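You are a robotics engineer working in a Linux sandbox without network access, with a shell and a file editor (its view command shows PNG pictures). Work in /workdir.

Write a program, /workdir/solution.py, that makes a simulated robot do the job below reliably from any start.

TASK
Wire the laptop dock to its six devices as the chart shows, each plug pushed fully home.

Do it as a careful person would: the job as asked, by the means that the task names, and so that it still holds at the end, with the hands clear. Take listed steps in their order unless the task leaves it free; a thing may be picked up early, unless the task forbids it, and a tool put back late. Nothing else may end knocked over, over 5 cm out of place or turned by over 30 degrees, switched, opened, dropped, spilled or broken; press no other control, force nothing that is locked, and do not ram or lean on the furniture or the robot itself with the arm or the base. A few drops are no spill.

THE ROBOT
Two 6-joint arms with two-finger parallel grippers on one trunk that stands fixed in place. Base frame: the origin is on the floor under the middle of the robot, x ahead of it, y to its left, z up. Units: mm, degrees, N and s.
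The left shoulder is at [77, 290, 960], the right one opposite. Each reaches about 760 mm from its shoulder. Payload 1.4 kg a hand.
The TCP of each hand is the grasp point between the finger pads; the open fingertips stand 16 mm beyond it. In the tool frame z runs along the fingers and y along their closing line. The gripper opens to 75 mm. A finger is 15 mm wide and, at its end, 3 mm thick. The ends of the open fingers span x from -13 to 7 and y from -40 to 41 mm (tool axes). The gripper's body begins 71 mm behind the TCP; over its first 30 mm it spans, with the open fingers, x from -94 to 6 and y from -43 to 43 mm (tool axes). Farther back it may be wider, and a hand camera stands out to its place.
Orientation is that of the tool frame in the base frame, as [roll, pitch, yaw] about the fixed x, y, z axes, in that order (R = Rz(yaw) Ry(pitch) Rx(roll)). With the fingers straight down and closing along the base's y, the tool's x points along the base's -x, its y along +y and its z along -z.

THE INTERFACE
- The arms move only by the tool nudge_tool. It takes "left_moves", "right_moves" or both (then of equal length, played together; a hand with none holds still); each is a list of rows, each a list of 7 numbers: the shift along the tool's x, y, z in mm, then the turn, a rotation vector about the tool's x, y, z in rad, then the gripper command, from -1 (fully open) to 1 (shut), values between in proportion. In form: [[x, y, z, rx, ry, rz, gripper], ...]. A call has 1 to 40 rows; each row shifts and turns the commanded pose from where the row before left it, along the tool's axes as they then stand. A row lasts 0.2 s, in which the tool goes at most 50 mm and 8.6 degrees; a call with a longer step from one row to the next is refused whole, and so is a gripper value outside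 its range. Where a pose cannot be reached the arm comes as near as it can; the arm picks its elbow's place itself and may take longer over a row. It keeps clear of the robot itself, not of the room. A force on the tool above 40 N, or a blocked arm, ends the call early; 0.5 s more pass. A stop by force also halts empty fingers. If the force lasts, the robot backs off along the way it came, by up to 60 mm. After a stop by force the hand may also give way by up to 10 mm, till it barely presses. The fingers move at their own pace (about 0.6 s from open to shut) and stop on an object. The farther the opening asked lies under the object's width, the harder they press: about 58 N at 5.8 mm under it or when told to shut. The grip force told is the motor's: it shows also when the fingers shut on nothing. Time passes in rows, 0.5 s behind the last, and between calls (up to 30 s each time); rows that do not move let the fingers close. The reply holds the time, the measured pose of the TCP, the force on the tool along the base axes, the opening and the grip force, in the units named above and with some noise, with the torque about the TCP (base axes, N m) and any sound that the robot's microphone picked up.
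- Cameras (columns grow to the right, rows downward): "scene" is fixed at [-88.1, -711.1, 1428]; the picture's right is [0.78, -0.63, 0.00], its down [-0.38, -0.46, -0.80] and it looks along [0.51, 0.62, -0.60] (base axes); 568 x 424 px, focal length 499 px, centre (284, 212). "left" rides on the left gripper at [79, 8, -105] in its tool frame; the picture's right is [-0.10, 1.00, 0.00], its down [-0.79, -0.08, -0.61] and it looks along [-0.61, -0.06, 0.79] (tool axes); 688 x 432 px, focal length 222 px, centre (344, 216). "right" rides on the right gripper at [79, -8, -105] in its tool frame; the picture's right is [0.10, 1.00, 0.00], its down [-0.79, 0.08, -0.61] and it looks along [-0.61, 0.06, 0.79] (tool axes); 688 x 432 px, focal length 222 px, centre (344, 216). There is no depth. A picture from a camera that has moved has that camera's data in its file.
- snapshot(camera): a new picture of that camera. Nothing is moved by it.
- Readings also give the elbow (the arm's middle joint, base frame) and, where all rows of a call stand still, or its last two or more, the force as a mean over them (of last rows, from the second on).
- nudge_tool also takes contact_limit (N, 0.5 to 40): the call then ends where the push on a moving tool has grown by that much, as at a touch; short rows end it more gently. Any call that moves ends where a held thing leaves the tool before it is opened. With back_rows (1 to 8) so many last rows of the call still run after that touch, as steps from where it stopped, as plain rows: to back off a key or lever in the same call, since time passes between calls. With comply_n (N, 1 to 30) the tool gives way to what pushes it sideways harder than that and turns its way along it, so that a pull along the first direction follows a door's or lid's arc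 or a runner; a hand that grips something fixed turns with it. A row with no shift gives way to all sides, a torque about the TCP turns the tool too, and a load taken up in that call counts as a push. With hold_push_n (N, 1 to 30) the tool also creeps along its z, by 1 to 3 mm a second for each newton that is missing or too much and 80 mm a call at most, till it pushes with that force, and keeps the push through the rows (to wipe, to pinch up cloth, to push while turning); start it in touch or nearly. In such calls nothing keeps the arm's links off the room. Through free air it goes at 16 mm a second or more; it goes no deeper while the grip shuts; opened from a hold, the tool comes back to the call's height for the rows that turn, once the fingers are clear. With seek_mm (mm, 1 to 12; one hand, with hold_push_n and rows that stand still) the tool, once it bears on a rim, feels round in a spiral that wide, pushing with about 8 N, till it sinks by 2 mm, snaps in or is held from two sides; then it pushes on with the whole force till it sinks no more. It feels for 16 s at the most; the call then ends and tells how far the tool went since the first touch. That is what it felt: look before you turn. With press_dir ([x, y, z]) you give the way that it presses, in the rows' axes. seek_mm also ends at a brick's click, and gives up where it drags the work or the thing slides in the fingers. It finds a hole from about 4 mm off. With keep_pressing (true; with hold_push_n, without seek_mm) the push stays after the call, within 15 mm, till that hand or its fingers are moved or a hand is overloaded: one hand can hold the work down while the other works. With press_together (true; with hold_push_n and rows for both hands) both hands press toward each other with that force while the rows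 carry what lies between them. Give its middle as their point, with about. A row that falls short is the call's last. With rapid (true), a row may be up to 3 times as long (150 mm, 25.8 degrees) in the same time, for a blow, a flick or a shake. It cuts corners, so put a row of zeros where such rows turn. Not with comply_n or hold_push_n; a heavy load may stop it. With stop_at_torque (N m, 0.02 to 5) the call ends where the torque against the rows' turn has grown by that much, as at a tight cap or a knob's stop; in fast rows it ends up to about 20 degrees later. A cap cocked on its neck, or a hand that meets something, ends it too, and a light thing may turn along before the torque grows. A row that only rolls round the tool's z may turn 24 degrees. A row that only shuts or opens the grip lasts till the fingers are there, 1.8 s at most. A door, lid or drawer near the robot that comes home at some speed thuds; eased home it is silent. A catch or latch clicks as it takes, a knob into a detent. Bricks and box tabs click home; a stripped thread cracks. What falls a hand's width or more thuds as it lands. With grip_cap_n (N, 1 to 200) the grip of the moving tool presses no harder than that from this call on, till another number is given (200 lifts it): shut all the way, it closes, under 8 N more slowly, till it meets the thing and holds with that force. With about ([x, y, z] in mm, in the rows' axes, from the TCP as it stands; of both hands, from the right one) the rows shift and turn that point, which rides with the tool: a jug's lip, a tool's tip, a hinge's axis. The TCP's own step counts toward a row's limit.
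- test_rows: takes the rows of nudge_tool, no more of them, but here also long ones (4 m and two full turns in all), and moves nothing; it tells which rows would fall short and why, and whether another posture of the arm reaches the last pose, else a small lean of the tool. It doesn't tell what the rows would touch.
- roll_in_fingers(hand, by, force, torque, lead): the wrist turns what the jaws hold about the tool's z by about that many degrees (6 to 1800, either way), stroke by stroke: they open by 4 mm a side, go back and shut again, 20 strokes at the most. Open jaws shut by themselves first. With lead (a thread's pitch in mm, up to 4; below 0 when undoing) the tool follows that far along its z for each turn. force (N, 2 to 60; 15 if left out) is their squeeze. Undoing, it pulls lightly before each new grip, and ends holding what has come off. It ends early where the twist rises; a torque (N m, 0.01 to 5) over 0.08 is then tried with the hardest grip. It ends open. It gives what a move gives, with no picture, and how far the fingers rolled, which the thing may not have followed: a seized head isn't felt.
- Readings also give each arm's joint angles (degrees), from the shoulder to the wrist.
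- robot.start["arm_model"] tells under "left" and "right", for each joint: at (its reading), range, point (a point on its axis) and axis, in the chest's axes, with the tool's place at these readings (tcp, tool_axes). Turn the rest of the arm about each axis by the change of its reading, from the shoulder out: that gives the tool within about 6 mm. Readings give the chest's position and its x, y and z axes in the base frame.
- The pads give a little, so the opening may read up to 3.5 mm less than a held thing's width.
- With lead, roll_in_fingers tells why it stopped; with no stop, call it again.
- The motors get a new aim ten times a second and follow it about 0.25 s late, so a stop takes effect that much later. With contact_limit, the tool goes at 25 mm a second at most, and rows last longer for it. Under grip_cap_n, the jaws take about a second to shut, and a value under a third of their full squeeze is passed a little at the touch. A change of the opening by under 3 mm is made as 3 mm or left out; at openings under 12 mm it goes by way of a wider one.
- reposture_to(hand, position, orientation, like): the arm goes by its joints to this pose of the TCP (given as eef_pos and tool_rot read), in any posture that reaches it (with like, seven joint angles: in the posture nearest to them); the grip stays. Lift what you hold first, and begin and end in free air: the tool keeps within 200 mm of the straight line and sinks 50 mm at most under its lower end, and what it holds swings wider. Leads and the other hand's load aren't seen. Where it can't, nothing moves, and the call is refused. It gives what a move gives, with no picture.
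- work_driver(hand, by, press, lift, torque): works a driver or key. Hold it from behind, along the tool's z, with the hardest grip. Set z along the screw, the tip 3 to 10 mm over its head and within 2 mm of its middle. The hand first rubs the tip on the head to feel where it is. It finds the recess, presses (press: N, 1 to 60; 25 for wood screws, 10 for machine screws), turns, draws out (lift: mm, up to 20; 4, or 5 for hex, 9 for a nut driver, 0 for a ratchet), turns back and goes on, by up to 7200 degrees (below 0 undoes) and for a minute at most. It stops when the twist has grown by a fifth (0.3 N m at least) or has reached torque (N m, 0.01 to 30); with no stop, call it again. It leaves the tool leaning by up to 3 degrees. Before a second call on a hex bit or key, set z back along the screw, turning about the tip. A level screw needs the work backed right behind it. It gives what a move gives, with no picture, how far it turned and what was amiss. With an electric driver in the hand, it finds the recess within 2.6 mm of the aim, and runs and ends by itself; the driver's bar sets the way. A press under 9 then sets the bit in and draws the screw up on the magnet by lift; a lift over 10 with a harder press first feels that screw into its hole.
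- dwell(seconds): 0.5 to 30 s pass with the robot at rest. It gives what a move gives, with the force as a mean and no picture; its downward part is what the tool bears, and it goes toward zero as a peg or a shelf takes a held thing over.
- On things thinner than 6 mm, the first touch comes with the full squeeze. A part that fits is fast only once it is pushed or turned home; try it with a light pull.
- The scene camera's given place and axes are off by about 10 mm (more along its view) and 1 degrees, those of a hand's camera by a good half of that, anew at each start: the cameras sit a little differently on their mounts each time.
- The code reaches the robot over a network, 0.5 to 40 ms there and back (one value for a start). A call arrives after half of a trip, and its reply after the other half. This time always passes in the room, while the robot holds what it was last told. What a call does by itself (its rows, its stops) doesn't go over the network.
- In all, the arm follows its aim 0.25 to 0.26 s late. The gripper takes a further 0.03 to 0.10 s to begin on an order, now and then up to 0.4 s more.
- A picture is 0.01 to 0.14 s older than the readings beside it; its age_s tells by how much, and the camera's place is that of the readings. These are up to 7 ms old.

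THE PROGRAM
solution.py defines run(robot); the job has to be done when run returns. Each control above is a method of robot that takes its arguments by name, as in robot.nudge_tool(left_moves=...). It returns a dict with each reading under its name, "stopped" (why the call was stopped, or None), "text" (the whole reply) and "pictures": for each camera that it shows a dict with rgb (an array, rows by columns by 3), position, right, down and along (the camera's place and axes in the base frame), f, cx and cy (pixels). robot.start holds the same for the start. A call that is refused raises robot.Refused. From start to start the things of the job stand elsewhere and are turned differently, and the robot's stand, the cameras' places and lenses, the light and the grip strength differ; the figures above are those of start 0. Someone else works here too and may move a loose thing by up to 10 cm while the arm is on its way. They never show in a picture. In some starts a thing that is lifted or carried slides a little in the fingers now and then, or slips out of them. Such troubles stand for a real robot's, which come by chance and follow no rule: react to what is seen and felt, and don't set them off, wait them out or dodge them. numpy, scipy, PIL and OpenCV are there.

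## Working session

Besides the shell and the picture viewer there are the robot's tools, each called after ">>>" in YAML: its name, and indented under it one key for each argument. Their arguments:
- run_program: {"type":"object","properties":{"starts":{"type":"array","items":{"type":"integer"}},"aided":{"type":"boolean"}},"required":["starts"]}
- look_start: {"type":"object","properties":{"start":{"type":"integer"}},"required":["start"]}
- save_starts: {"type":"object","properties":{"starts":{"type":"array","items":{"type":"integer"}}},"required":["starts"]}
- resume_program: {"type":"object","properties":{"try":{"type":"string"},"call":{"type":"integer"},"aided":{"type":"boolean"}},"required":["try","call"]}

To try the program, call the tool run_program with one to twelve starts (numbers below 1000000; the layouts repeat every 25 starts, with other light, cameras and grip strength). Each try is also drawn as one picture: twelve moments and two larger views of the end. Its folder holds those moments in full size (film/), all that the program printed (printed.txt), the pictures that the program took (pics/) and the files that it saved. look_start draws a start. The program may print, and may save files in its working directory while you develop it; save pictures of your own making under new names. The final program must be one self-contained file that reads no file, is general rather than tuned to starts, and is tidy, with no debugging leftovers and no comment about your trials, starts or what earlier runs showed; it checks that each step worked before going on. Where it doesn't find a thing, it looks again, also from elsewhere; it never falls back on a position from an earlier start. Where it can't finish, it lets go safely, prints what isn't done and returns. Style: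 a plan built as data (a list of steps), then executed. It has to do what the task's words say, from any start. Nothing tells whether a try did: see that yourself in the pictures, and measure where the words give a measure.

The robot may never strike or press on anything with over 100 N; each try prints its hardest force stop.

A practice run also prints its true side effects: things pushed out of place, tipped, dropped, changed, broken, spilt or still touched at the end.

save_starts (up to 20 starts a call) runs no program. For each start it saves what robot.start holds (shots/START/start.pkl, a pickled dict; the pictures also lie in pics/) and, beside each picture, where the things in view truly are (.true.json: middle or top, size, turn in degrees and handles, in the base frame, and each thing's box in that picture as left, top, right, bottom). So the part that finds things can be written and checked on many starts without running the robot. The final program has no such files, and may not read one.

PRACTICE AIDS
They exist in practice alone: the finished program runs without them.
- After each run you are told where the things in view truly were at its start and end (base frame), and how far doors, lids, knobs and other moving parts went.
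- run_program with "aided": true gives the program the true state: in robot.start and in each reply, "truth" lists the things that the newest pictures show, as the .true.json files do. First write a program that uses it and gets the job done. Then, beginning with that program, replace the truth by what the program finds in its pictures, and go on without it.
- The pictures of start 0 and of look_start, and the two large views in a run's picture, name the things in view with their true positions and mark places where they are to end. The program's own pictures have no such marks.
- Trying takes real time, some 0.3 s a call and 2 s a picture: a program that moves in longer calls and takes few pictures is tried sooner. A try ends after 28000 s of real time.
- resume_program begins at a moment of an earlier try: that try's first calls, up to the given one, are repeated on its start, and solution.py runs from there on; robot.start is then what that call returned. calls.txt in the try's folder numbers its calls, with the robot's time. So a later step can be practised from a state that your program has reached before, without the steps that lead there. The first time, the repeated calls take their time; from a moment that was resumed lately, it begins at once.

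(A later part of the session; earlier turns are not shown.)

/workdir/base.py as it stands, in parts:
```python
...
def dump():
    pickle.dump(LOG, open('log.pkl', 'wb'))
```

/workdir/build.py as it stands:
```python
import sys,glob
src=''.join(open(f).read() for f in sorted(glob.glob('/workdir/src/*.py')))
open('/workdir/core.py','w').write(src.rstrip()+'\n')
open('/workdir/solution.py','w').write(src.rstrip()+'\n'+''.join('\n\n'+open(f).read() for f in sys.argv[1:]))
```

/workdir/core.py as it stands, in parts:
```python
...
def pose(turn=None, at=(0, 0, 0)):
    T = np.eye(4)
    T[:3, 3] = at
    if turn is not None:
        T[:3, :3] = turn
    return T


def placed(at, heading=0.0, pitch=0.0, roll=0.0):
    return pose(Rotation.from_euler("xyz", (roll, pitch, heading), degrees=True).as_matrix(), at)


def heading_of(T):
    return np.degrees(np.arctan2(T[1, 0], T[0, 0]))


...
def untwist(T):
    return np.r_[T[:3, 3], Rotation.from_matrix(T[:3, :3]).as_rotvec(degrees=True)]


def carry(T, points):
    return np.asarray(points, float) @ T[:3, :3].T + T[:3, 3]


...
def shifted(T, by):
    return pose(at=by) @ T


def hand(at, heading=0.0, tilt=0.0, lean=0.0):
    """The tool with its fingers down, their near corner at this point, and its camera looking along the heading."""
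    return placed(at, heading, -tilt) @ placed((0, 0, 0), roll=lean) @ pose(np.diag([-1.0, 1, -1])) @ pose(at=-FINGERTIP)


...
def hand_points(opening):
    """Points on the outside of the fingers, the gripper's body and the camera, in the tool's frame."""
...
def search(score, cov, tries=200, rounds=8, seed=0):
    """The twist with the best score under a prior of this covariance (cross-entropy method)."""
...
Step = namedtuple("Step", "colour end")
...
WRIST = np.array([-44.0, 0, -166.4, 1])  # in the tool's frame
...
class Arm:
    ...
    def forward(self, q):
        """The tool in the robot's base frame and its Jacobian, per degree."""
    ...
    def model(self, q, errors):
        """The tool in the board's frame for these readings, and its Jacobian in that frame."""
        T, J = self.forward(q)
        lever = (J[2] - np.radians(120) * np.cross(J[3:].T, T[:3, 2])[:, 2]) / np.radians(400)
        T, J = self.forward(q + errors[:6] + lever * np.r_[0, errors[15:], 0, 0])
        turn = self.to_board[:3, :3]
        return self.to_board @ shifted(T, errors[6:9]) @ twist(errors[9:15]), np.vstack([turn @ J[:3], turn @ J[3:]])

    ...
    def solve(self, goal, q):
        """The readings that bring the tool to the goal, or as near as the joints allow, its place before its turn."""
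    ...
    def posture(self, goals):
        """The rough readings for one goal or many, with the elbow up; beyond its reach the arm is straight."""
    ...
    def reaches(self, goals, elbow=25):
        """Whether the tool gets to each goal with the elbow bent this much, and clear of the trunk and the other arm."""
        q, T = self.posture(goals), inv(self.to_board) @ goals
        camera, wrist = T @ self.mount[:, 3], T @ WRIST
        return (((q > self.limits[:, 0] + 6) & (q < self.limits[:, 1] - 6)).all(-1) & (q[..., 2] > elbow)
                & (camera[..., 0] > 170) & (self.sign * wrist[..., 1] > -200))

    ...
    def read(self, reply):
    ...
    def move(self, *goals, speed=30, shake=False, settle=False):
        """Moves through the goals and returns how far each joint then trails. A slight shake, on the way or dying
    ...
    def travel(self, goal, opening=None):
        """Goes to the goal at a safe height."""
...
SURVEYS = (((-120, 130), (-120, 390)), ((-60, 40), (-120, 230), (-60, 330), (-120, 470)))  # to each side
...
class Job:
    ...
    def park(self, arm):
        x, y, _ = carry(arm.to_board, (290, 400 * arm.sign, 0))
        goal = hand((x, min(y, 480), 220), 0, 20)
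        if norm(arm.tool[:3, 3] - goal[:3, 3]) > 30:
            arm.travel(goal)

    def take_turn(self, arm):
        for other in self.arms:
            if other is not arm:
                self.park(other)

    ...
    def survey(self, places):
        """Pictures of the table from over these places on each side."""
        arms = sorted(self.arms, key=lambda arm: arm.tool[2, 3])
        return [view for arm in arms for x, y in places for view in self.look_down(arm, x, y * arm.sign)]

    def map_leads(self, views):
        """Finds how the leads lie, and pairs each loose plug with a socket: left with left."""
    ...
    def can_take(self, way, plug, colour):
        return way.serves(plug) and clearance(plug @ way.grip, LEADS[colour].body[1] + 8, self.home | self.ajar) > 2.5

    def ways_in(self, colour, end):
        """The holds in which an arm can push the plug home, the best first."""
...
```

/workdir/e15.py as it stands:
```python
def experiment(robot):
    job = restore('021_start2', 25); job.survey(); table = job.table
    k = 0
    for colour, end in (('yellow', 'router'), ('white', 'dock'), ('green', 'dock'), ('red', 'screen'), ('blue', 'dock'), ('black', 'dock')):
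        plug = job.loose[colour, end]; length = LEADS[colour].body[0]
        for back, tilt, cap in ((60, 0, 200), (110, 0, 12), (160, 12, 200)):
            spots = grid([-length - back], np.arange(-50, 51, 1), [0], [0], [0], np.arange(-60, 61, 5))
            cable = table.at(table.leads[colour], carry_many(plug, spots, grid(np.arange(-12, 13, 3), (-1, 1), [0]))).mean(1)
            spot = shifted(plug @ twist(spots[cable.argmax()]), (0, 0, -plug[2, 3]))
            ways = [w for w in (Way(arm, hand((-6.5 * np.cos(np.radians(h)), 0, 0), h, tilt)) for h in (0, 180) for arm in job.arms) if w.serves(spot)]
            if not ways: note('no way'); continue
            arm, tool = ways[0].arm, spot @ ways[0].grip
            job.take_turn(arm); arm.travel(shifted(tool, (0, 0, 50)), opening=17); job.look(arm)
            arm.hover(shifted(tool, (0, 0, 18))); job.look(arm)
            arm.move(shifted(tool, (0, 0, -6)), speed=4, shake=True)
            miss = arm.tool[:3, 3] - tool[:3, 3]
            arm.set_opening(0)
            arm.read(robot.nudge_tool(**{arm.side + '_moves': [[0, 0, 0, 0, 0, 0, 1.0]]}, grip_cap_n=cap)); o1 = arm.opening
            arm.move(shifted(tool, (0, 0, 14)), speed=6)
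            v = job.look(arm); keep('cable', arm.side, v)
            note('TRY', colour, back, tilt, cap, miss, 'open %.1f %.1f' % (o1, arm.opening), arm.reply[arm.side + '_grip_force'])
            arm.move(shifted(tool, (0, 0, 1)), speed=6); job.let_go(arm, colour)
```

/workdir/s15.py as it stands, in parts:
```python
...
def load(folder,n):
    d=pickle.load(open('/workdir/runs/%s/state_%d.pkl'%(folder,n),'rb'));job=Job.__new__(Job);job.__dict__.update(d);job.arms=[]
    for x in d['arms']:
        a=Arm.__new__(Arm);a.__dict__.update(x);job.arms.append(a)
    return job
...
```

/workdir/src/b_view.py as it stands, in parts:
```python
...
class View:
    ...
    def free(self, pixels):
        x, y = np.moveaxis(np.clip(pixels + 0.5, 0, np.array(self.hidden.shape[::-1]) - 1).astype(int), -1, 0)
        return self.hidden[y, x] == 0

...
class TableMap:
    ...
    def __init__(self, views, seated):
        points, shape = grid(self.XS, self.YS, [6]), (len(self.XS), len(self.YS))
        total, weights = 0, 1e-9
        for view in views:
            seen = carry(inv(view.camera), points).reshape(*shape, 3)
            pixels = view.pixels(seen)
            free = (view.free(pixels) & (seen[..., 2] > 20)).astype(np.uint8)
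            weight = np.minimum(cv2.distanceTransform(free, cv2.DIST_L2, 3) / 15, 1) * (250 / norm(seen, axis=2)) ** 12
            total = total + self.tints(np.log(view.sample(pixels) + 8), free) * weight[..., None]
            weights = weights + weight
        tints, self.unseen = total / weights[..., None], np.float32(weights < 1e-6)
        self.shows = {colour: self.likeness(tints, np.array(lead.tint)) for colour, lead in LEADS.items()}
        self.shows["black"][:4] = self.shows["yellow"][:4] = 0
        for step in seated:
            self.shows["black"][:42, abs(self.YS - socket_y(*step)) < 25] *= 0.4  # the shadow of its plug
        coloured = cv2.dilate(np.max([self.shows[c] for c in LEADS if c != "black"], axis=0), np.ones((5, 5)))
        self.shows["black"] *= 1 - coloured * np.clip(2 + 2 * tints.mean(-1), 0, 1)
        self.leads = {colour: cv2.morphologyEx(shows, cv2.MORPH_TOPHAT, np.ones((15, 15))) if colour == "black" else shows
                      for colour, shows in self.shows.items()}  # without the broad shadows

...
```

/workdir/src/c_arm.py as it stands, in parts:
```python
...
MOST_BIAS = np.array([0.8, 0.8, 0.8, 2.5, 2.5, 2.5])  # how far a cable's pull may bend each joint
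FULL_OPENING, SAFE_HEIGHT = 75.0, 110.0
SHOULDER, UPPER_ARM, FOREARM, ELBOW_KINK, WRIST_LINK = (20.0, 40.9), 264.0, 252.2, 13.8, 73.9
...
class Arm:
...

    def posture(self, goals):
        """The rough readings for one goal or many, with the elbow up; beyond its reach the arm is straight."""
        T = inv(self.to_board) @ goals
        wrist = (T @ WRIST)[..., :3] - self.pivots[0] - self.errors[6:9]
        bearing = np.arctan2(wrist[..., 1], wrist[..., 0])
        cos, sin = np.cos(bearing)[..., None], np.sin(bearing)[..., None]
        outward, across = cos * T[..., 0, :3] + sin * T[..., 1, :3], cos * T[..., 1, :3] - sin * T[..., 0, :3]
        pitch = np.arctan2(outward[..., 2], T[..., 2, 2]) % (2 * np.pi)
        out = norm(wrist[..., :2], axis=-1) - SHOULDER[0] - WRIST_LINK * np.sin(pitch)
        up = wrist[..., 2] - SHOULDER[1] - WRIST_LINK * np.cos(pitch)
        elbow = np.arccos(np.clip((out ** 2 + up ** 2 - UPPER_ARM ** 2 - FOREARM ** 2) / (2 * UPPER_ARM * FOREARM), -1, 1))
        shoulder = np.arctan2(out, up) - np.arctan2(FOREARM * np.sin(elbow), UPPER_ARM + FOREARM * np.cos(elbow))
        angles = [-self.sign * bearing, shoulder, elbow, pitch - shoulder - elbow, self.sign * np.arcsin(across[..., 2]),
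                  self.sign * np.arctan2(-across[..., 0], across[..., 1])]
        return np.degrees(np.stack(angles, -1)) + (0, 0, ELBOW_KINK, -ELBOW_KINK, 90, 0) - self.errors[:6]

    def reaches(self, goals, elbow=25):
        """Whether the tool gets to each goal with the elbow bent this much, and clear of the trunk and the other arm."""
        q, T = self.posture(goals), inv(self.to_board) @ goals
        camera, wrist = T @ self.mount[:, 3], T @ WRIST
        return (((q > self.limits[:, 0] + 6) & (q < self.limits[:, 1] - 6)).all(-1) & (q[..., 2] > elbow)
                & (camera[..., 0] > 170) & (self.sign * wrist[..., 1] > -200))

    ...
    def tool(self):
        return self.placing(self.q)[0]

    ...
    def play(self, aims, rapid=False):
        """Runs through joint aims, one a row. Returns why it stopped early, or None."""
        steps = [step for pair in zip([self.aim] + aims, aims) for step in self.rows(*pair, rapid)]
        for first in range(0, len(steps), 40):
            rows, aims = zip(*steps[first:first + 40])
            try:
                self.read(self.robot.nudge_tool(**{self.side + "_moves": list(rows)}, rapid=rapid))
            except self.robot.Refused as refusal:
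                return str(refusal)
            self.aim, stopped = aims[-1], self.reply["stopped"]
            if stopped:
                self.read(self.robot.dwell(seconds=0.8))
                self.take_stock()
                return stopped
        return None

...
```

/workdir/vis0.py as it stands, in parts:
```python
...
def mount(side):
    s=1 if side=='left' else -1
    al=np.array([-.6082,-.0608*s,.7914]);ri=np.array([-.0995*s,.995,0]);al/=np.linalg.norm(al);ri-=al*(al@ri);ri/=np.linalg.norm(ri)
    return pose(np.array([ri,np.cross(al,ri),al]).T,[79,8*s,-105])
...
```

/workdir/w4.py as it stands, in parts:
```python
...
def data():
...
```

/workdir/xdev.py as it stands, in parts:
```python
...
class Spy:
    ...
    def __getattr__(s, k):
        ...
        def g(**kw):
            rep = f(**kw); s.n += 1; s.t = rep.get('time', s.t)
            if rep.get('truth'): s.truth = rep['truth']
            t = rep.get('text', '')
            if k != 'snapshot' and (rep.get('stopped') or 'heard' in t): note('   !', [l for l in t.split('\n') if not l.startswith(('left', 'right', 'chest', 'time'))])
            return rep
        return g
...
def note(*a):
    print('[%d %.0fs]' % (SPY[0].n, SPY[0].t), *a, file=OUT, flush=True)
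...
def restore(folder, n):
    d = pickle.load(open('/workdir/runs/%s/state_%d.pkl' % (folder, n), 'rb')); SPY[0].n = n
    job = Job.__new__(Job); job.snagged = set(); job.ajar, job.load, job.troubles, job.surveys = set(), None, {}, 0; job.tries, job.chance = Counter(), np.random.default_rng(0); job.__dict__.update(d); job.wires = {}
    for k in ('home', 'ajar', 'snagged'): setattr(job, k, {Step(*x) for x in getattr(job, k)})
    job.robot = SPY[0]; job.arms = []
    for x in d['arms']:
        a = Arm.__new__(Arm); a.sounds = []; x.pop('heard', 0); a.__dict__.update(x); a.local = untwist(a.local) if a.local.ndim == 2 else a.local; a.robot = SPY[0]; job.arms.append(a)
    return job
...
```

```bash
cd /workdir && awk -F'[][ ]' '$2>=144 && $2<=182' runs/023_start11/log.txt | cut -c1-230; sed -n '160,182p' runs/023_start11/calls.txt; ls runs/023_start11 | head -20
```

```text
[144 224s] survey ['0.95', '0.95', '0.95', '0.94']
[144 224s] plan red>V yel>d gre>d red>d whi>d blu>d bla>d blu>V whi>V gre>V bla>V
[144 224s] === STEP red screen
[144 224s] connect red screen (-129.8 80.6 5.3 | r0.0 p0.0 y-75.0) None 1.37 0.00
[144 224s] aside left (-19.9 0.0 -5.3 | r0.0 p-5.0 y0.0) (-120.0 104.6 5.3 | r0.0 p0.0 y-15.0)
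[147 233s] sight red (-130.8 81.1 5.3 | r-0.1 p0.4 y-73.9) share 0.99/85 d [-0.7 -0.8 -0.  -0.1  0.4  1.1] board 0.91/133 [-0.2  0.1  0.5 -0.1 -0.   0. ] open 40.9 
[148 235s] hover [-0.3  0.2 -0.4] [-0. -0. -0.  0. -0. -0.]
[149 235s] sight red (-130.5 80.7 5.1 | r-0.2 p1.0 y-73.9) share 0.94/81 d [ 0.5  0.1 -0.1 -0.1  0.6  0. ] board 0.97/94 [-1.1  0.4 -0.4 -0.2 -0.1  0.1] open 33.9 
[150 237s] down [0.1 1.  0.5] [-0.2  0.3  5.7]
[151 237s] sight red (-131.1 80.8 5.0 | r-0.1 p1.0 y-74.8) share 0.94/81 d [-0.3 -0.5 -0.1  0.1 -0.  -0.9] board 0.97/72 [ 0.2  0.  -0.1 -0.1  0.1 -0.1] open 33.9 
[152 238s] shut -0.20
[166 256s] survey ['0.94', '0.95', '0.95', '0.93']
[166 256s] plan red>V yel>d gre>d whi>d blu>d bla>d red>d blu>V whi>V gre>V bla>V
[166 256s] === STEP red screen
[166 256s] connect red screen (-117.6 101.4 5.3 | r0.0 p0.0 y-22.7) right (-24.7 0.0 -5.3 | r0.0 p-30.0 y0.0) 1.38 0.00
[168 262s] sight red (-117.7 100.6 4.1 | r-0.0 p1.3 y-23.3) share 1.00/86 d [ 0.2 -0.8 -1.2 -0.   1.3 -0.7] board 0.96/215 [-0.6  0.1 -1.5  0.   0.1  0.1] open 40.7 
[169 264s] hover [-0.3  0.2 29.9] [ 0.   0.8  0.8 -2.5  0.2  0.7]
[170 264s] hover [-0.4  0.2 29.9] [ 0.1  0.8  0.8 -2.5  0.4  1.5]
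[171 265s] hover [-2.6 -4.4 27.2] [ 0.   0.8  0.8 -2.5  0.4  1.6]
[172 265s] sight red (-117.7 100.3 4.0 | r-0.2 p2.0 y-23.9) share 0.99/85 d [ 0.1 -0.2 -0.1 -0.1  0.7 -0.5] board 0.95/207 [-0.4 -0.2 -2.2 -0.   0.2  0. ] open 33.7 
[173 267s] down [ 1.2 -5.  44.8] [-1.  -2.2  0. ]
[175 270s] hover [  4.7   8.4 130.8] [ 0.1  0.8  0.8 -2.5  0.2  1.8]
[176 271s] hover [  8.7  16.5 133.9] [ 0.2  0.8  0.8 -2.5  0.   2. ]
[177 271s] hover [  5.    7.6 126.4] [ 0.2  0.8  0.8 -2.5 -0.2  2.4]
[178 271s] sight red (-118.5 100.7 4.3 | r-0.2 p2.6 y-23.9) share 1.00/86 d [-0.9  0.   0.3 -0.1  0.5 -0. ] board 0.94/302 [ 0.9  0.5 -0.6 -0.2  0.2 -0.2] open 27.9 
[180 273s] down [  3.    7.8 145.7] [ 1.3  4.8 -0.1]
[182 276s] hover [ -6.1 -18.5  21.3] [ 0.3  0.8 -0.2 -2.5 -0.3  2.2]
160 249.7 s nudge_tool
161 249.7 s snapshot
162 251.3 s nudge_tool
163 253.8 s nudge_tool
164 253.8 s snapshot
165 256.1 s nudge_tool
166 256.1 s snapshot
167 262.2 s nudge_tool
168 262.2 s snapshot
169 263.5 s nudge_tool
170 264.4 s nudge_tool
171 265.3 s nudge_tool
172 265.3 s snapshot
173 267.3 s nudge_tool
174 268.6 s nudge_tool
175 269.9 s nudge_tool
176 270.6 s nudge_tool
177 271.3 s nudge_tool
178 271.3 s snapshot
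179 272.2 s nudge_tool
180 273.1 s nudge_tool
181 273.8 s nudge_tool
182 275.9 s nudge_tool
calls.txt
film
film.png
log.pkl
log.txt
pics
printed.txt
solution.py
state_1035.pkl
state_1056.pkl
state_107.pkl
state_1076.pkl
state_1106.pkl
state_1126.pkl
state_1168.pkl
state_1188.pkl
state_1240.pkl
state_127.pkl
state_1285.pkl
state_1316.pkl
```

```bash
cd /workdir && awk -F'[][ ]' '$2>=60 && $2<=190' runs/023_start5/log.txt | cut -c1-200 | head -40; sed -n '66,100p' runs/023_start5/calls.txt | tr '\n' ';' | tr -s ' '
```

```text
[60 98s] hand red (-95.6 -204.8 25.0 | r2.3 p2.1 y-21.9) share 0.92/24 d [ 0.3 -0.1  0.7  0.2  0.6 -0.1] board 0.93/161 [-0.1 -0.   0.3 -0.1 -0.1 -0.1] open 20.1 
[63 116s] offer [0. 0.] [-73.8  56.3  -4.6] [6. 0. 0.]
[65 132s] offer [0. 0.] [-72.   54.9  -5.4] [10.  0.  0.]
[67 148s] offer [0. 0.] [-70.6  53.   -6.1] [14.  0.  0.]
[69 164s] offer [0. 0.] [-69.   54.   -6.3] [14.  0.  0.]
[71 180s] offer [0. 0.] [-69.4  53.1  -4.9] [14.  0.  0.]
[73 196s] offer [0. 0.] [-68.9  52.3  -4.8] [14.  0.  0.]
[73 196s] stuck something keeps the red plug off its socket
[79 204s]    ! ['stops so far: 1, the hardest at 40 N', 'stopped in row 3 (right hand): the force on the tool passed its limit at 40 N (the readings are from after the stop); the commanded pose is now
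[92 221s] survey ['0.96', '0.94', '0.95', '0.96']
[92 221s] plan yel>V gre>d red>d bla>d red>V whi>d blu>d yel>d blu>V whi>V gre>V bla>V
[92 221s] === STEP yellow router
[92 221s] connect yellow router (-53.6 -29.8 6.2 | r0.0 p0.0 y78.7) right (-21.5 0.0 -6.2 | r0.0 p-30.0 y0.0) 1.07 0.63
[92 221s] drag (-66.5 -83.3 0.0 | r0.0 p0.0 y76.1) [-40.   -0.7   0. ] 0.13
[95 229s] survey ['0.83']
[96 232s] hover [-1.2  1.   0.5] [-0.1  0.   0.  -0.1  0.   0. ]
[98 234s] cable -1.00 [-1.7  1.7  0.1] 2.00
[110 251s] survey ['0.96', '0.94', '0.96', '0.97']
[110 251s] plan yel>V red>d bla>d red>V whi>d blu>d yel>d gre>d blu>V whi>V gre>V bla>V
[110 251s] === STEP yellow router
[110 251s] connect yellow router (-93.4 -33.5 6.2 | r0.0 p0.0 y76.0) right (-21.5 0.0 -6.2 | r0.0 p-30.0 y0.0) 1.34 0.00
[113 259s] sight yellow (-95.0 -36.7 6.9 | r0.0 p0.7 y75.6) share 0.96/67 d [-3.5  0.8  0.7  0.   0.7 -0.4] board 0.97/172 [ 0.4  0.6  1.6 -0.2  0.3  0. ] open 33.3 
[114 262s] hover [-0.8 -0.4 -0. ] [-0.   0.1 -0.1  0.1 -0.1 -0. ]
[115 262s] sight yellow (-95.5 -37.6 6.8 | r0.0 p1.1 y76.5) share 0.96/67 d [-1.   0.3 -0.1  0.   0.4  0.9] board 0.97/154 [ 0.1  0.1  0.1 -0.2  0.   0.1] open 26.1 
[116 264s] down [ 0.6 -1.6  0.3] [-1.4 -1.9  6.5]
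[117 264s] sight yellow (-95.7 -38.2 6.6 | r-0.4 p3.3 y76.5) share 1.00/70 d [-0.6 -0.  -0.2 -0.4  2.2 -0. ] board 0.85/107 [ 0.  -0.2  0.3 -0.2  0.1  0. ] open 26.4 
[118 265s] shut -0.40
[118 265s] via [-74.9 165.1  25.8]
[121 274s] hover [-0.3  0.4  0.8] [-0.  -0.1  0.6 -0.5 -0.   0. ]
[122 274s] hand yellow (-23.0 271.9 27.9 | r-0.6 p0.5 y0.4) share 0.90/9 d [ 0.1 -0.   0.7  0.   0.  -0. ] board 0.92/220 [-0.   3.   1.1 -0.3  0.   0.4] open 13.2 
[123 277s] offer [0. 0.] [-0.3 -0.   0.8] [6. 0. 0.]
[124 279s] lean 13 [ -8.  271.4  29.6   0.1  -0.6  -0.3] [-4.5 -3.5  0.2]
[125 282s]    ! ['heard: snap', 'stops so far: 1, the hardest at 40 N']
[125 282s] lean 22 [ -4.2 271.9  29.8  -0.2  -0.4  -0.1] [-4.1 -4.3 -0.9]
[126 282s] lean 0.50 [ -4.1 272.   29.8  -0.2  -0.4  -0.1] [-3.5 -3.6 -0.1]
[129 285s] gap yellow (-1.8 271.8 29.6 | r0.0 p0.0 y0.3) share 0.86/60 d [-1.5 -0.2  0.1  0.   0.   0.3] board 0.87/235 [ 0.4 -0.9 -0.5  0.4  0.2 -0.1] open 21.1 
[138 297s] survey ['0.95', '0.94', '0.95', '0.97']
[138 297s] plan gre>d red>d bla>d whi>d blu>d yel>d whi>V red>V blu>V gre>V bla>V
[138 297s] === STEP green dock
[138 297s] connect green dock (-155.1 -55.5 4.8 | r0.0 p0.0 y90.0) right (-21.0 0.0 -4.8 | r0.0 p-30.0 y0.0) 1.07 0.03
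66 140.5 s nudge_tool;67 148.2 s nudge_tool;68 156.8 s nudge_tool;69 164.4 s nudge_tool;70 173.0 s nudge_tool;71 180.3 s nudge_tool;72 188.9 s nudge_tool;73 196.2 s nudge_tool;74 198.1 s nudge_tool;75 200.0 s nudge_tool;76 201.1 s nudge_tool;77 202.3 s nudge_tool;78 203.0 s nudge_tool;79 204.0 s nudge_tool;80 205.3 s dwell;81 206.0 s reposture_to;82 207.5 s nudge_tool;83 208.4 s nudge_tool;84 211.6 s nudge_tool;85 211.6 s snapshot;86 213.9 s nudge_tool;87 213.9 s snapshot;88 215.7 s nudge_tool;89 218.4 s nudge_tool;90 218.4 s snapshot;91 220.8 s nudge_tool;92 220.8 s snapshot;93 225.5 s nudge_tool;94 228.8 s nudge_tool;95 228.8 s snapshot;96 231.5 s nudge_tool;97 233.6 s nudge_tool;98 234.5 s nudge_tool;99 236.8 s nudge_tool;100 237.8 s nudge_tool;
```

```bash
cd /workdir && awk -F'[][ ]' '$2>=46 && $2<=60' runs/023_start5/log.txt | cut -c1-200; sed -n '52,66p' runs/023_start5/calls.txt | tr '\n' ';' | tr -s ' '
python3 - <<'E'
s=open('xdev.py').read()
s=s.replace("""            if k != 'snapshot' and (rep.get('stopped') or 'heard' in t): note('   !', [l for l in t.split('\\n') if not l.startswith(('left', 'right', 'chest', 'time'))])""",
"""            rest = [l for l in t.split('\\n') if l and not l.startswith(('left_', 'right_', 'chest', 'time', 'stops so far'))]
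            if k == 'nudge_tool' and rest or rep.get('stopped') or 'heard' in t: note('   !', rest)""")
open('xdev.py','w').write(s)
open('e16.py','w').write('''
def experiment(robot):
    job = restore('023_start11', 166)
    views = job.survey(SURVEYS[0]); job.map_leads(views)
    step = Step('red', 'screen'); plug = job.loose[step][1]
    way = next(w for w in job.ways_in(*step) if job.can_take(w, plug, 'red')); arm = way.arm
    job.take_turn(arm)
    arm.travel(shifted(plug @ way.grip, (0, 0, 50)), opening=40)
    note(arm.reply['text'])
    arm.move(shifted(plug @ way.grip, (0, 0, 18)), speed=10)
    note(arm.reply['text'], arm.aim)
    note(robot.test_rows(right_moves=[[0, 0, 20, 0, 0, 0, 0]])['text'])
''')
E
python3 build.py xdev.py e16.py
```

```text
[46 67s] survey ['0.96', '0.94', '0.96', '0.97']
[46 67s] plan red>V bla>d yel>V red>d whi>d blu>d yel>d gre>d blu>V whi>V gre>V bla>V
[46 67s] === STEP red screen
[46 67s] connect red screen (-100.1 -63.0 5.3 | r0.0 p0.0 y-65.3) right (-24.7 0.0 -5.3 | r0.0 p-30.0 y0.0) 1.37 0.00
[49 74s] sight red (-101.5 -63.7 5.6 | r-0.1 p1.2 y-65.4) share 1.00/86 d [ 0.1 -1.6  0.3 -0.1  1.2 -0.1] board 0.96/216 [-0.4 -0.1 -0.1 -0.  -0.  -0. ] open 40.3 
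[50 77s] hover [-0.  -0.7 -0.8] [ 0.1 -0.1  0.   0.   0.  -0.1]
[51 77s] sight red (-101.7 -63.6 6.0 | r-0.1 p1.4 y-65.4) share 1.00/86 d [-0.2 -0.1  0.4 -0.   0.2  0. ] board 0.89/150 [-0.3  0.1 -0.1 -0.1 -0.1  0.1] open 33.0 
[52 79s] down [0.2 1.7 0.8] [-0.7  0.4  5.8]
[53 79s] sight red (-102.0 -63.2 5.7 | r-0.1 p1.3 y-66.0) share 1.00/86 d [-0.5 -0.1 -0.3 -0.  -0.1 -0.7] board 0.83/109 [ 0.2  0.2  0.3  0.  -0.1  0.1] open 33.0 
[54 80s] shut -0.40
[54 80s] via [-135.  -197.4  -22.9]
[57 89s] hover [-72.5  69.8   0.5] [-0.8  0.8 -0.8  2.5 -2.5 -2.5]
[58 93s] hover [-76.   74.4  -3.4] [-0.8  0.8 -0.8  2.5 -2.5 -2.5]
[59 98s] hover [-76.8  74.7  -4.5] [-0.8  0.8 -0.8  2.5 -2.5 -2.5]
[60 98s] hand red (-95.6 -204.8 25.0 | r2.3 p2.1 y-21.9) share 0.92/24 d [ 0.3 -0.1  0.7  0.2  0.6 -0.1] board 0.93/161 [-0.1 -0.   0.3 -0.1 -0.1 -0.1] open 20.1 
52 79.0 s nudge_tool;53 79.0 s snapshot;54 79.9 s nudge_tool;55 80.9 s nudge_tool;56 83.8 s nudge_tool;57 88.9 s nudge_tool;58 93.2 s nudge_tool;59 97.6 s nudge_tool;60 97.6 s snapshot;61 106.2 s nudge_tool;62 114.7 s nudge_tool;63 115.6 s nudge_tool;64 124.2 s nudge_tool;65 131.9 s nudge_tool;66 140.5 s nudge_tool;
```

>>> resume_program:
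  try: "023_start11"
  call: 166

```text
start 11: the program ran to its end; ended at 275 s after 13 calls; force stops 0; side effects: none; picture: runs/024_start11/film.png
truly, at the start (base frame, mm): black lead middle [273.0, 229.0, 743.0]; black plug middle [295.0, 414.0, 745.0], turned -7.0 degrees; black plug middle [250.0, 44.0, 745.0], turned 173.0 degrees; yellow lead middle [366.0, -207.0, 744.0]; yellow plug middle [393.0, -22.0, 746.0], turned -7.0 degrees; yellow plug middle [334.0, -391.0, 746.0], turned 167.0 degrees; blue lead middle [418.0, 289.0, 743.0]; blue plug middle [442.0, 475.0, 744.0], turned -7.0 degrees; blue plug middle [395.0, 104.0, 744.0], turned 173.0 degrees; white lead middle [391.0, -150.0, 743.0]; white plug middle [426.0, 34.0, 744.0], turned -10.0 degrees; white plug middle [376.0, -337.0, 744.0], turned -178.0 degrees; red lead middle [336.0, 299.0, 743.0]; red plug middle [317.0, 484.0, 745.0], turned 6.0 degrees; red plug middle [356.0, 114.0, 745.0], turned -174.0 degrees; green lead middle [339.0, -228.0, 743.0]
truly, at the end (base frame, mm): black lead middle [272.0, 229.0, 743.0]; black plug middle [295.0, 414.0, 745.0], turned -7.0 degrees; black plug middle [250.0, 44.0, 745.0], turned 173.0 degrees; yellow lead middle [373.0, 143.0, 748.0]; yellow plug middle [449.0, 291.0, 771.0], turned -88.0 degrees; yellow plug middle [352.0, -45.0, 746.0], turned -178.0 degrees; blue lead middle [418.0, 289.0, 743.0]; blue plug middle [442.0, 475.0, 744.0], turned -7.0 degrees; blue plug middle [395.0, 104.0, 744.0], turned 173.0 degrees; white lead middle [393.0, -149.0, 743.0]; white plug middle [426.0, 34.0, 744.0], turned -10.0 degrees; white plug middle [377.0, -336.0, 744.0], turned 179.0 degrees; red lead middle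 [286.0, 280.0, 745.0]; red plug middle [315.0, 465.0, 745.0], turned -7.0 degrees; red plug middle [328.0, 125.0, 746.0], turned -114.0 degrees; green lead middle [343.0, -218.0, 743.0]
```

```bash
cd /workdir && cut -c1-420 runs/024_start11/log.txt | grep -v "^chest\|ft_force\|wrist_torque\|grip"
```

```text
[167 258s]    ! ["right joints allow a turn about the tool's z of: [70.0, -170.0]"]
[169 261s]    ! ["right joints allow a turn about the tool's z of: [130.0, -110.0]"]
[171 262s]    ! ["right joints allow a turn about the tool's z of: [150.0, -100.0]"]
[172 265s]    ! ["left joints allow a turn about the tool's z of: [150.0, -90.0]"]
[174 267s]    ! ["left joints allow a turn about the tool's z of: [100.0, -150.0]"]
[175 267s] survey ['0.95', '0.93', '0.94', '0.95']
[176 271s]    ! ["left joints allow a turn about the tool's z of: [100.0, -150.0]"]
[177 275s]    ! ["right joints allow a turn about the tool's z of: [20.0, -10.0]"]
[177 275s] time: 274.6
left_eef_pos: [285.9, 386.2, 970.8]
left_tool_rot: [-178.5, 16.7, -178.7]
left_joint angles: [-22.4, -11.7, 0.0, 116.5, 60.1, 82.7, -20.3]
left_elbow: [29.1, 287.1, 1219.1]
right_eef_pos: [305.7, 147.7, 815.6]
right_tool_rot: [172.3, 29.5, 147.1]
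right_joint angles: [66.4, 57.0, 0.0, 57.9, 61.4, 120.2, 96.3]
right_elbow: [157.1, -78.9, 1104.0]
right joints allow a turn about the tool's z of: [20.0, -10.0]
stops so far: 2
[178 275s]    ! ["right hand out of reach, approached as far as the arm can: row 1 (row 1: the arm would meet the robot's body; short by 5.0 mm and 0.0 degrees)", "right joints allow a turn about the tool's z of: [20.0, 0.0]"]
[178 275s] time: 275.3
left_eef_pos: [285.9, 386.2, 970.9]
left_tool_rot: [-178.5, 16.7, -178.7]
left_joint angles: [-22.4, -11.7, 0.0, 116.4, 60.1, 82.7, -20.3]
left_elbow: [29.1, 287.1, 1219.1]
right_eef_pos: [305.9, 147.5, 811.6]
right_tool_rot: [172.5, 29.5, 147.2]
right_joint angles: [66.4, 57.5, 0.0, 58.0, 61.1, 120.2, 96.3]
right_elbow: [157.0, -78.0, 1101.9]
right hand out of reach, approached as far as the arm can: row 1 (row 1: the arm would meet the robot's body; short by 5.0 mm and 0.0 degrees)
right joints allow a turn about the tool's z of: [20.0, 0.0]
stops so far: 2 [ 66.5  60.6  60.1  56.9 120.7  96.8]
[179 275s] every row is in reach
[179 275s] end
```

```bash
cd /workdir && python3 - <<'E'
s=open('xdev.py').read()
s=s.replace("'stops so far'))]","'stops so far', 'left joints', 'right joints'))]")
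open('xdev.py','w').write(s)
open('e16.py','w').write('''
def experiment(robot):
    job = restore('023_start11', 166); rng = np.random.default_rng(1); data = []
    for arm in job.arms: arm.read(robot.dwell(seconds=0.5))
    for arm in job.arms: job.park(arm)
    for arm in job.arms:
        k = 0
        while k < 450:
            x, y, z = rng.uniform(250, 470), arm.sign * rng.uniform(-260, 600), rng.choice((0, 0, 20, 55, 110))
            goal = hand((*carry(arm.to_board, (x, y, 0))[:2], z), rng.uniform(-170, 170), rng.choice((0, 5, 21, 30, 30)))
            if not arm.reaches(goal): continue
            k += 1
            over = shifted(goal, (0, 0, max(0, 130 - goal[2, 3])))
            here = arm.tool; h = [heading_of(T @ hand((0, 0, 0))) for T in (here, goal)]
            mid = hand((*carry(arm.to_board, (380, arm.sign * 200, 0))[:2], 150), h[1] / 2, 10)
            route = arm.route([mid], 60)[-1:]
            qs = arm.route([mid, over], 100)[::3] + [arm.solve(shifted(goal, (0, 0, up)), arm.posture(goal)) for up in np.linspace(over[2, 3] - goal[2, 3], 0, 5)]
            rows = []
            for a, b in zip([arm.aim] + qs, qs):
                s = untwist(inv(arm.forward(a)[0]) @ arm.forward(b)[0]); rows.append([*map(float, s[:3]), *map(float, np.radians(s[3:])), arm.grip])
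            try: t = robot.test_rows(**{arm.side + '_moves': rows})['text']
            except robot.Refused as e: t = 'REFUSED ' + str(e)
            data.append((arm.side, qs, t))
    pickle.dump(data, open('reach.pkl', 'wb'))
''')
E
python3 build.py xdev.py e16.py
```

```text
(no output)
```

>>> resume_program:
  try: "023_start11"
  call: 166

```text
start 11: the program ran to its end; ended at 293 s after 903 calls; force stops 0; side effects: none; picture: runs/025_start11/film.png
truly, at the start (base frame, mm): black lead middle [273.0, 229.0, 743.0]; black plug middle [295.0, 414.0, 745.0], turned -7.0 degrees; black plug middle [250.0, 44.0, 745.0], turned 173.0 degrees; yellow lead middle [366.0, -207.0, 744.0]; yellow plug middle [393.0, -22.0, 746.0], turned -7.0 degrees; yellow plug middle [334.0, -391.0, 746.0], turned 167.0 degrees; blue lead middle [418.0, 289.0, 743.0]; blue plug middle [442.0, 475.0, 744.0], turned -7.0 degrees; blue plug middle [395.0, 104.0, 744.0], turned 173.0 degrees; white lead middle [391.0, -150.0, 743.0]; white plug middle [426.0, 34.0, 744.0], turned -10.0 degrees; white plug middle [376.0, -337.0, 744.0], turned -178.0 degrees; red lead middle [336.0, 299.0, 743.0]; red plug middle [317.0, 484.0, 745.0], turned 6.0 degrees; red plug middle [356.0, 114.0, 745.0], turned -174.0 degrees; green lead middle [339.0, -228.0, 743.0]
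truly, at the end (base frame, mm): black lead middle [272.0, 229.0, 743.0]; black plug middle [295.0, 414.0, 745.0], turned -7.0 degrees; black plug middle [250.0, 44.0, 745.0], turned 173.0 degrees; yellow lead middle [373.0, 143.0, 748.0]; yellow plug middle [449.0, 291.0, 771.0], turned -88.0 degrees; yellow plug middle [352.0, -45.0, 746.0], turned -178.0 degrees; blue lead middle [418.0, 289.0, 743.0]; blue plug middle [442.0, 475.0, 744.0], turned -7.0 degrees; blue plug middle [395.0, 104.0, 744.0], turned 173.0 degrees; white lead middle [393.0, -149.0, 743.0]; white plug middle [426.0, 34.0, 744.0], turned -10.0 degrees; white plug middle [377.0, -336.0, 744.0], turned 179.0 degrees; red lead middle [286.0, 280.0, 745.0]; red plug middle [315.0, 465.0, 745.0], turned -7.0 degrees; red plug middle [328.0, 125.0, 746.0], turned -114.0 degrees; green lead middle [343.0, -218.0, 743.0]
```

```bash
cd /workdir && python3 - <<'E'
import pickle,re,collections
D=pickle.load(open('runs/025_start11/reach.pkl','rb'))
C=collections.Counter(re.sub(r'\d+(\.\d+)?','N',t)[:150] for s,q,t in D)
for k,v in C.most_common(14): print(v,repr(k))
for s,q,t in [d for d in D if 'body' in d[2]][:3]: print(s,len(q),t[:600])
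E
```

```text
886 'every row is in reach'
8 "right hand would fall short: row N, N (row N: the arm would meet the robot's body; short by N mm and N degrees; no clear posture reaches the last pose"
4 "right hand would fall short: row N (row N: the arm would meet the robot's body; short by N mm and N degrees; no clear posture reaches the last pose fr"
2 "left hand would fall short: row N, N (row N: the arm would meet the robot's body; short by N mm and N degrees; no clear posture reaches the last pose "
left 7 left hand would fall short: row 6, 7 (row 6: the arm would meet the robot's body; short by 25.0 mm and 0.0 degrees; no clear posture reaches the last pose from here; it does with the tool turned by [-13.0, -1.0, -7.0] degrees about the base axes)
left 8 left hand would fall short: row 7, 8 (row 7: the arm would meet the robot's body; short by 21.0 mm and 0.0 degrees; no clear posture reaches the last pose from here; it does with the tool turned by [-10.0, 9.0, -7.0] degrees about the base axes)
right 8 right hand would fall short: row 7, 8 (row 7: the arm would meet the robot's body; short by 20.0 mm and 0.0 degrees; no clear posture reaches the last pose from here; it does with the tool turned by [-4.0, 14.0, -4.0] degrees about the base axes)
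```

```bash
cd /workdir && cat s15.py | head -12; cat > x1.py <<'E'
from s15 import *
import re
job=load('023_start11',166)
D=pickle.load(open('runs/025_start11/reach.pkl','rb'))
def pts(arm,q):
    T=pose();P=[]
    for i,a in enumerate(np.radians(q-arm.rest)):
        P.append(carry(T,arm.pivots[i]));R=cv2.Rodrigues(arm.axes[i]*a)[0];T=T@pose(R,arm.pivots[i]-R@arm.pivots[i])
    T=T@arm.rest_tool
    return np.array(P+[(T@WRIST)[:3],T[:3,3]])*(1,arm.sign,1)
R=[]
for s,qs,t in D:
    arm=job.arms[s=='right'];m=re.search(r'short: row (\d+)',t)
    k=int(m[1])-1 if m else len(qs)-1
    R.append((bool(m),qs[k],pts(arm,qs[k]),re.search(r'short by (\S+)',t)[1] if m else ''))
for b,q,P,t in R:
    if b: print(q.round(),'elb',P[2].round(),'j5',P[3].round(),'wr',P[6].round(),'tcp',P[7].round(),t)
print()
for b,q,P,t in sorted([r for r in R if not r[0]],key=lambda r:-r[1][0])[:14]: print(q.round(),'elb',P[2].round(),'j5',P[3].round(),'wr',P[6].round(),'tcp',P[7].round(),t)
print(job.arms[0].limits.T)
import matplotlib
E
python3 x1.py 2>&1 | grep -v matplotlib
```

```text
from dev import *
from core import *
def load(folder,n):
    d=pickle.load(open('/workdir/runs/%s/state_%d.pkl'%(folder,n),'rb'));job=Job.__new__(Job);job.__dict__.update(d);job.arms=[]
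    for x in d['arms']:
        a=Arm.__new__(Arm);a.__dict__.update(x);job.arms.append(a)
    return job
if __name__=='__main__':
    J=load('017_start2',418);A=J.arms[0];print(A.limits.T)
    P=placed((-67.4,343.4,4.4),77.5);g=hand((-22.2,0,-4.4),0,30);S=socket_pose('blue','backup drive')
    raised=shifted(P,(0,0,50))@pose(at=(-10,0,0))
    for T in (P,raised,shifted(S,(-65,0,25))): print(A.posture(T@g),A.solve(T@g,A.posture(T@g)))
[-35.  10. 148.  -1.  75. -27.] elb [ 116.  339. 1220.] j5 [ 236.  423. 1014.] wr [259. 439. 946.] tcp [296. 435. 778.] 25.0
[ 60.  28. 120.   6.  99.  17.] elb [ 133.  174. 1192.] j5 [ 223.   20. 1014.] wr [239.  -7. 947.] tcp [267. -29. 779.] 21.0
[ 64.  44.  88.  40. 120.  87.] elb [ 148.  117. 1150.] j5 [ 243.  -84. 1031.] wr [248. -93. 958.] tcp [298. -92. 793.] 20.0
[ 60.  15. 141.  -9.  90.   4.] elb [ 104.  223. 1215.] j5 [ 181.   87. 1016.] wr [201.  52. 955.] tcp [226.   2. 792.] 32.0
[ 63.  38. 100.  41. 121.  99.] elb [ 141.  138. 1169.] j5 [ 236.  -50. 1030.] wr [237. -52. 956.] tcp [285. -42. 791.] 24.0
[ 33.   0. 152.   4. 113.  50.] elb [  77.  289. 1224.] j5 [ 219.  198. 1036.] wr [244. 182. 969.] tcp [298. 187. 805.] 12.0
[ 68.  61.  57.  60. 121.  99.] elb [ 154.   67. 1087.] j5 [ 245. -160. 1025.] wr [ 246. -163.  951.] tcp [ 294. -157.  786.] 26.0
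[62. 49. 85. 38. 94. 48.] elb [ 161.  106. 1133.] j5 [ 262.  -87. 1005.] wr [266. -96. 932.] tcp [245. -99. 761.] 10.0
[ 52.  12. 136.  29.  86. -92.] elb [ 105.  242. 1219.] j5 [ 217.   98. 1045.] wr [220.  95. 971.] tcp [251. 106. 802.] 3.0
[ 68.  33. 103.  39.  86. -66.] elb [ 121.  148. 1181.] j5 [ 199.  -51. 1047.] wr [202. -58. 974.] tcp [228. -46. 804.] 7.0
[62. 48. 87. 39. 95. 67.] elb [ 163.  109. 1136.] j5 [ 265.  -81. 1005.] wr [269. -88. 932.] tcp [ 247. -101.  761.] 7.0
[ 73.  48.  85.  15.  81. -13.] elb [ 124.   94. 1137.] j5 [ 189. -116. 1014.] wr [ 201. -154.  952.] tcp [ 200. -210.  789.] 13.0
[ 64.  36. 104.  17. 114.  53.] elb [ 138.  143. 1174.] j5 [ 228.  -40. 1025.] wr [241. -66. 958.] tcp [291. -87. 794.] 27.0
[ 68.  42.  91.  42. 112.  90.] elb [ 134.  119. 1157.] j5 [ 218.  -86. 1036.] wr [221. -93. 962.] tcp [ 246. -101.  792.] 5.0

[ 71.  62.  47.  72. 120. 106.] elb [ 144.   61. 1084.] j5 [ 228. -175. 1060.] wr [ 228. -173.  986.] tcp [ 274. -165.  821.] 
[ 70.  51.  68.  52. 120.  84.] elb [ 138.   88. 1125.] j5 [ 221. -141. 1059.] wr [ 225. -152.  986.] tcp [ 276. -158.  822.] 
[ 70.  38.  94.  25. 113.  51.] elb [ 123.  130. 1169.] j5 [ 200.  -80. 1053.] wr [ 210. -108.  985.] tcp [ 257. -137.  822.] 
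[69. 70. 45. 47. 91.  3.] elb [ 158.   50. 1049.] j5 [ 248. -180.  998.] wr [ 256. -201.  928.] tcp [ 259. -210.  756.] 
[68. 62. 60. 32. 97. 14.] elb [ 154.   66. 1085.] j5 [ 244. -157. 1008.] wr [ 256. -187.  942.] tcp [ 279. -215.  774.] 
[ 68.  47.  76.  35.  66. -48.] elb [ 140.  101. 1139.] j5 [ 229. -119. 1055.] wr [ 240. -144.  986.] tcp [ 217. -190.  822.] 
[ 68.  56.  46.  74.  91. -41.] elb [ 151.   78. 1107.] j5 [ 247. -155. 1114.] wr [ 249. -160. 1040.] tcp [ 269. -128.  872.] 
[ 68.  46.  92.  19.  83. -17.] elb [ 140.  106. 1144.] j5 [ 219.  -87. 1003.] wr [ 230. -114.  935.] tcp [ 233. -143.  765.] 
[68. 55. 60. 57. 94. 40.] elb [ 150.   82. 1112.] j5 [ 245. -147. 1062.] wr [ 249. -156.  989.] tcp [ 228. -154.  818.] 
[68. 58. 64. 55. 91. 32.] elb [ 153.   75. 1100.] j5 [ 245. -147. 1023.] wr [ 247. -152.  949.] tcp [ 217. -136.  780.] 
[67. 62. 38. 53. 94.  9.] elb [ 158.   66. 1083.] j5 [ 256. -166. 1098.] wr [ 269. -196. 1032.] tcp [ 288. -227.  864.] 
[66. 42. 94. 19. 92.  9.] elb [ 139.  120. 1156.] j5 [ 225.  -76. 1022.] wr [ 237. -104.  955.] tcp [ 249. -133.  786.] 
[66. 45. 82. 19. 91.  5.] elb [ 144.  111. 1147.] j5 [ 239. -101. 1048.] wr [ 256. -139.  987.] tcp [ 277. -191.  825.] 
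[ 65.  47.  62.  68.  86. -99.] elb [ 149.  106. 1140.] j5 [ 253. -122. 1117.] wr [ 255. -126. 1043.] tcp [ 289. -127.  875.] 
[[-145.   -85.    16.8  -85.     5.  -115. ]
 [ 170.   115.   172.    85.   175.   115. ]]
Traceback (most recent call last):
  File "/workdir/x1.py", line 21, in <module>
```

```bash
cd /workdir && cat > x1.py <<'E'
from s15 import *
import re
job=load('023_start11',166)
D=pickle.load(open('runs/025_start11/reach.pkl','rb'))
R=[]
for s,qs,t in D:
    arm=job.arms[s=='right'];m=re.search(r'short: row (\d+)',t)
    for k in ([int(m[1])-1] if m else [])+[(int(m[1])-2) if m else len(qs)-1]:
        T=arm.forward(qs[k])[0];bad=bool(m) and k==int(m[1])-1
        c=(T@arm.mount)[:3,3]*(1,arm.sign,1)
        H=carry(T,hand_points(40));H=H[H[:,0].argmin()]*(1,arm.sign,1)
        R.append((bad,c,H,qs[k]))
for b,c,H,q in sorted(R,key=lambda r:r[2][0])[:46]: print('BAD' if b else '   ',c.round(),H.round(),q[2].round())
print([(c.round(),H.round(),q[2].round()) for b,c,H,q in sorted(R,key=lambda r:r[2][0])[46:] if b])
E
python3 x1.py 2>&1
```

```text
    [ 133. -135.  891.] [  97. -123.  883.] 89.0
BAD [ 134. -135.  863.] [  97. -124.  855.] 91.0
    [135. -96. 869.] [ 100. -120.  861.] 94.0
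    [ 145. -104.  914.] [ 104. -117.  916.] 60.0
    [148. -79. 884.] [106. -87. 889.] 64.0
    [145. -90. 885.] [ 113. -117.  891.] 80.0
    [152. -67. 886.] [116. -90. 889.] 84.0
BAD [153. -68. 858.] [116. -91. 861.] 85.0
    [ 151. -182.  873.] [ 118. -166.  860.] 68.0
    [ 151. -101.  888.] [118. -78. 888.] 86.0
    [160. 113. 866.] [118. 120. 856.] 138.0
BAD [ 151. -101.  859.] [119. -79. 860.] 87.0
BAD [160. 113. 837.] [119. 119. 827.] 141.0
    [ 157. -110.  888.] [120. -96. 891.] 92.0
    [158.  35. 940.] [120.  16. 934.] 113.0
    [ 165. -163.  891.] [ 126. -160.  895.] 86.0
    [170.  66. 965.] [128.  72. 966.] 100.0
    [ 165. -227.  875.] [ 128. -223.  862.] 47.0
    [290.  24. 928.] [130. -70. 900.] 101.0
    [ 168. -220.  885.] [ 130. -210.  886.] 47.0
BAD [291.  23. 904.] [130. -71. 876.] 103.0
    [ 171. -189.  865.] [ 132. -191.  867.] 82.0
    [177.  52. 868.] [133.  47. 859.] 119.0
    [165. -64. 871.] [133. -92. 862.] 102.0
BAD [177.  52. 839.] [133.  47. 831.] 120.0
BAD [165. -65. 842.] [133. -93. 834.] 104.0
    [178. -40. 857.] [137. -51. 859.] 83.0
    [ 175. -105.  872.] [ 138. -101.  860.] 98.0
    [ 177. -118.  890.] [ 138. -121.  883.] 98.0
BAD [ 176. -105.  844.] [ 139. -102.  831.] 100.0
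    [176. 148. 877.] [141. 160. 864.] 149.0
BAD [176. 147. 853.] [141. 160. 840.] 152.0
    [181. 572. 863.] [142. 550. 856.] 122.0
    [175. 432. 866.] [142. 453. 856.] 146.0
BAD [175. 432. 837.] [142. 453. 828.] 148.0
    [ 178. -132.  873.] [ 143. -121.  860.] 86.0
BAD [ 178. -133.  844.] [ 143. -121.  831.] 88.0
    [ 180. -211.  862.] [ 144. -204.  850.] 55.0
    [ 182. -196.  871.] [ 144. -188.  875.] 63.0
BAD [ 181. -212.  839.] [ 144. -205.  826.] 57.0
    [180. 459. 919.] [144. 475. 910.] 134.0
    [184. -19. 858.] [145. -15. 859.] 120.0
    [ 183. -139.  871.] [ 145. -145.  875.] 100.0
    [188. -28. 850.] [146. -20. 844.] 94.0
    [322. 162. 929.] [148.  96. 896.] 134.0
BAD [322. 161. 905.] [148.  96. 872.] 136.0
[(array([201., -81., 834.]), array([ 151., -119.,  891.]), np.float64(85.0))]
```

```bash
cd /workdir && cat > x1.py <<'E'
from s15 import *
import re,glob
H=hand_points(40)
for f in ('023_start11','023_start5','021_start2','021_start7','021_start13'):
  job=load(f,sorted(int(g.split('_')[-1][:-4]) for g in glob.glob('runs/'+f+'/state_*.pkl'))[5])
  D=pickle.load(open('runs/025_start11/reach.pkl','rb'))
  for arm in job.arms:
    d=[]
    for s,qs,t in D:
        if s!=arm.side: continue
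        T=arm.forward(qs[-1])[0];G=shifted(inv(arm.to_board)@arm.model(qs[-1],arm.errors)[0],-arm.errors[6:9])
        a,b=carry(T,H)[:,0].min(),carry(G,H)[:,0].min()
        if a<200: d.append(b-a)
    print(f,arm.side,arm.errors[:9].round(1),np.percentile(d,(0,50,100)).round())
E
python3 x1.py 2>&1
```

```text
023_start11 left [  0.3   0.1   0.2  -4.    0.4  -0.6 -10.3   6.4   4.5] [ 1.  7. 11.]
023_start11 right [-6.7  0.1  1.2  1.9 -0.7 -5.   1.3 47.7  3.3] [-45.  27.  54.]
023_start5 left [ 2.9 -0.6  0.5 -3.4  1.2  1.7  0.6 20.7  2.5] [-21.   3.  18.]
023_start5 right [  2.5  -0.4   0.3  -0.6  -0.1   2.1   9.8 -15.4   0.9] [-23. -15.  15.]
021_start2 left [-1.4 -0.5  0.7 -2.1 -0.2 -1.7 -4.2 -5.8  4.1] [-6.  3. 14.]
021_start2 right [-1.5 -0.4  1.3 -0.5  1.5 -0.9  2.7 15.4  5.6] [-16.   6.  14.]
021_start7 left [ -6.8  -0.4   0.3  -0.3   3.   -5.8 -17.1 -50.    0.3] [-42.   5.  61.]
021_start7 right [-0.5 -0.2  1.5  2.8  1.8  0.4 16.1 18.4  2.7] [-23.  -5.   3.]
021_start13 left [ -3.8  -0.3   0.5   2.9  -0.5  -2.6   7.  -29.4   0.6] [-28.  -9.  26.]
021_start13 right [  2.2  -0.7   0.5  -4.    0.4   0.8  -3.9 -17.5   2.5] [-16.  -7.  16.]
```

```bash
cd /workdir && python3 - <<'E'
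s=open('src/c_arm.py').read()
s=s.replace('''    def posture(self, goals):
        """The rough readings for one goal or many, with the elbow up; beyond its reach the arm is straight."""
        T = inv(self.to_board) @ goals
        wrist = (T @ WRIST)[..., :3] - self.pivots[0] - self.errors[6:9]
''','''    def as_read(self, goals):
        """Roughly how the arm would read these poses of its tool."""
        from_shoulder = shifted(inv(self.to_board), -self.pivots[0] - self.errors[6:9])
        return placed(self.pivots[0], self.sign * self.errors[0]) @ from_shoulder @ goals

    def posture(self, goals):
        """The rough readings for one goal or many, with the elbow up; beyond its reach the arm is straight."""
        T = self.as_read(goals)
        wrist = (T @ WRIST)[..., :3] - self.pivots[0]
''')
s=s.replace('''-ELBOW_KINK, 90, 0) - self.errors[:6]''','''-ELBOW_KINK, 90, 0) - np.r_[0, self.errors[1:6]]''')
s=s.replace('''        q, T = self.posture(goals), inv(self.to_board) @ goals
        camera, wrist = T @ self.mount[:, 3], T @ WRIST
        return (((q > self.limits[:, 0] + 6) & (q < self.limits[:, 1] - 6)).all(-1) & (q[..., 2] > elbow)
                & (camera[..., 0] > 170) & (self.sign * wrist[..., 1] > -200))''','''        q, T = self.posture(goals), self.as_read(goals)
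        rearmost = (T[..., 0, :3] @ hand_points(40).T).min(-1) + T[..., 0, 3]
        return (((q > self.limits[:, 0] + 6) & (q < self.limits[:, 1] - 6)).all(-1) & (q[..., 2] > elbow)
                & (rearmost > TRUNK_FRONT) & (self.sign * (T @ WRIST)[..., 1] > -200))''')
s=s.replace("FULL_OPENING, SAFE_HEIGHT = 75.0, 110.0","FULL_OPENING, SAFE_HEIGHT, TRUNK_FRONT = 75.0, 110.0, 160.0")
s=s.replace('''            self.aim, stopped = aims[-1], self.reply["stopped"]
''','''            short = "out of reach" in self.reply["text"] and "the %s arm doesn't get there" % self.side
            self.aim, stopped = aims[-1], self.reply["stopped"] or short
''')
open('src/c_arm.py','w').write(s)
s=open('src/b_view.py').read()
s=s.replace('''        total, weights = 0, 1e-9
''','''        total, weights = np.zeros((*shape, 3)), np.full(shape, 1e-9)
''')
s=s.replace('''            weight = np.minimum(cv2.distanceTransform(free''','''            if free.sum() < 2000:
                continue
            weight = np.minimum(cv2.distanceTransform(free''')
open('src/b_view.py','w').write(s)
E
python3 build.py xdev.py; sed -i 's/G=shifted(inv(arm.to_board)@arm.model(qs\[-1\],arm.errors)\[0\],-arm.errors\[6:9\])/G=arm.as_read(arm.model(qs[-1],arm.errors)[0])/' x1.py; python3 x1.py | cut -c1-14,70-
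```

```text
023_start11 le.5] [ 3.  6. 11.]
023_start11 ri.  -9.   5.]
023_start5 lef4. 12.]
023_start5 rig.9] [-6. -1.  4.]
021_start2 lef1.  6.]
021_start2 rig  -3.   3.]
021_start7 lef3] [-13.   0.  15.]
021_start7 rig  -7.  -1.]
021_start13 le.6] [-20. -10.   1.]
021_start13 ri2.5] [ 1.  5. 11.]
```

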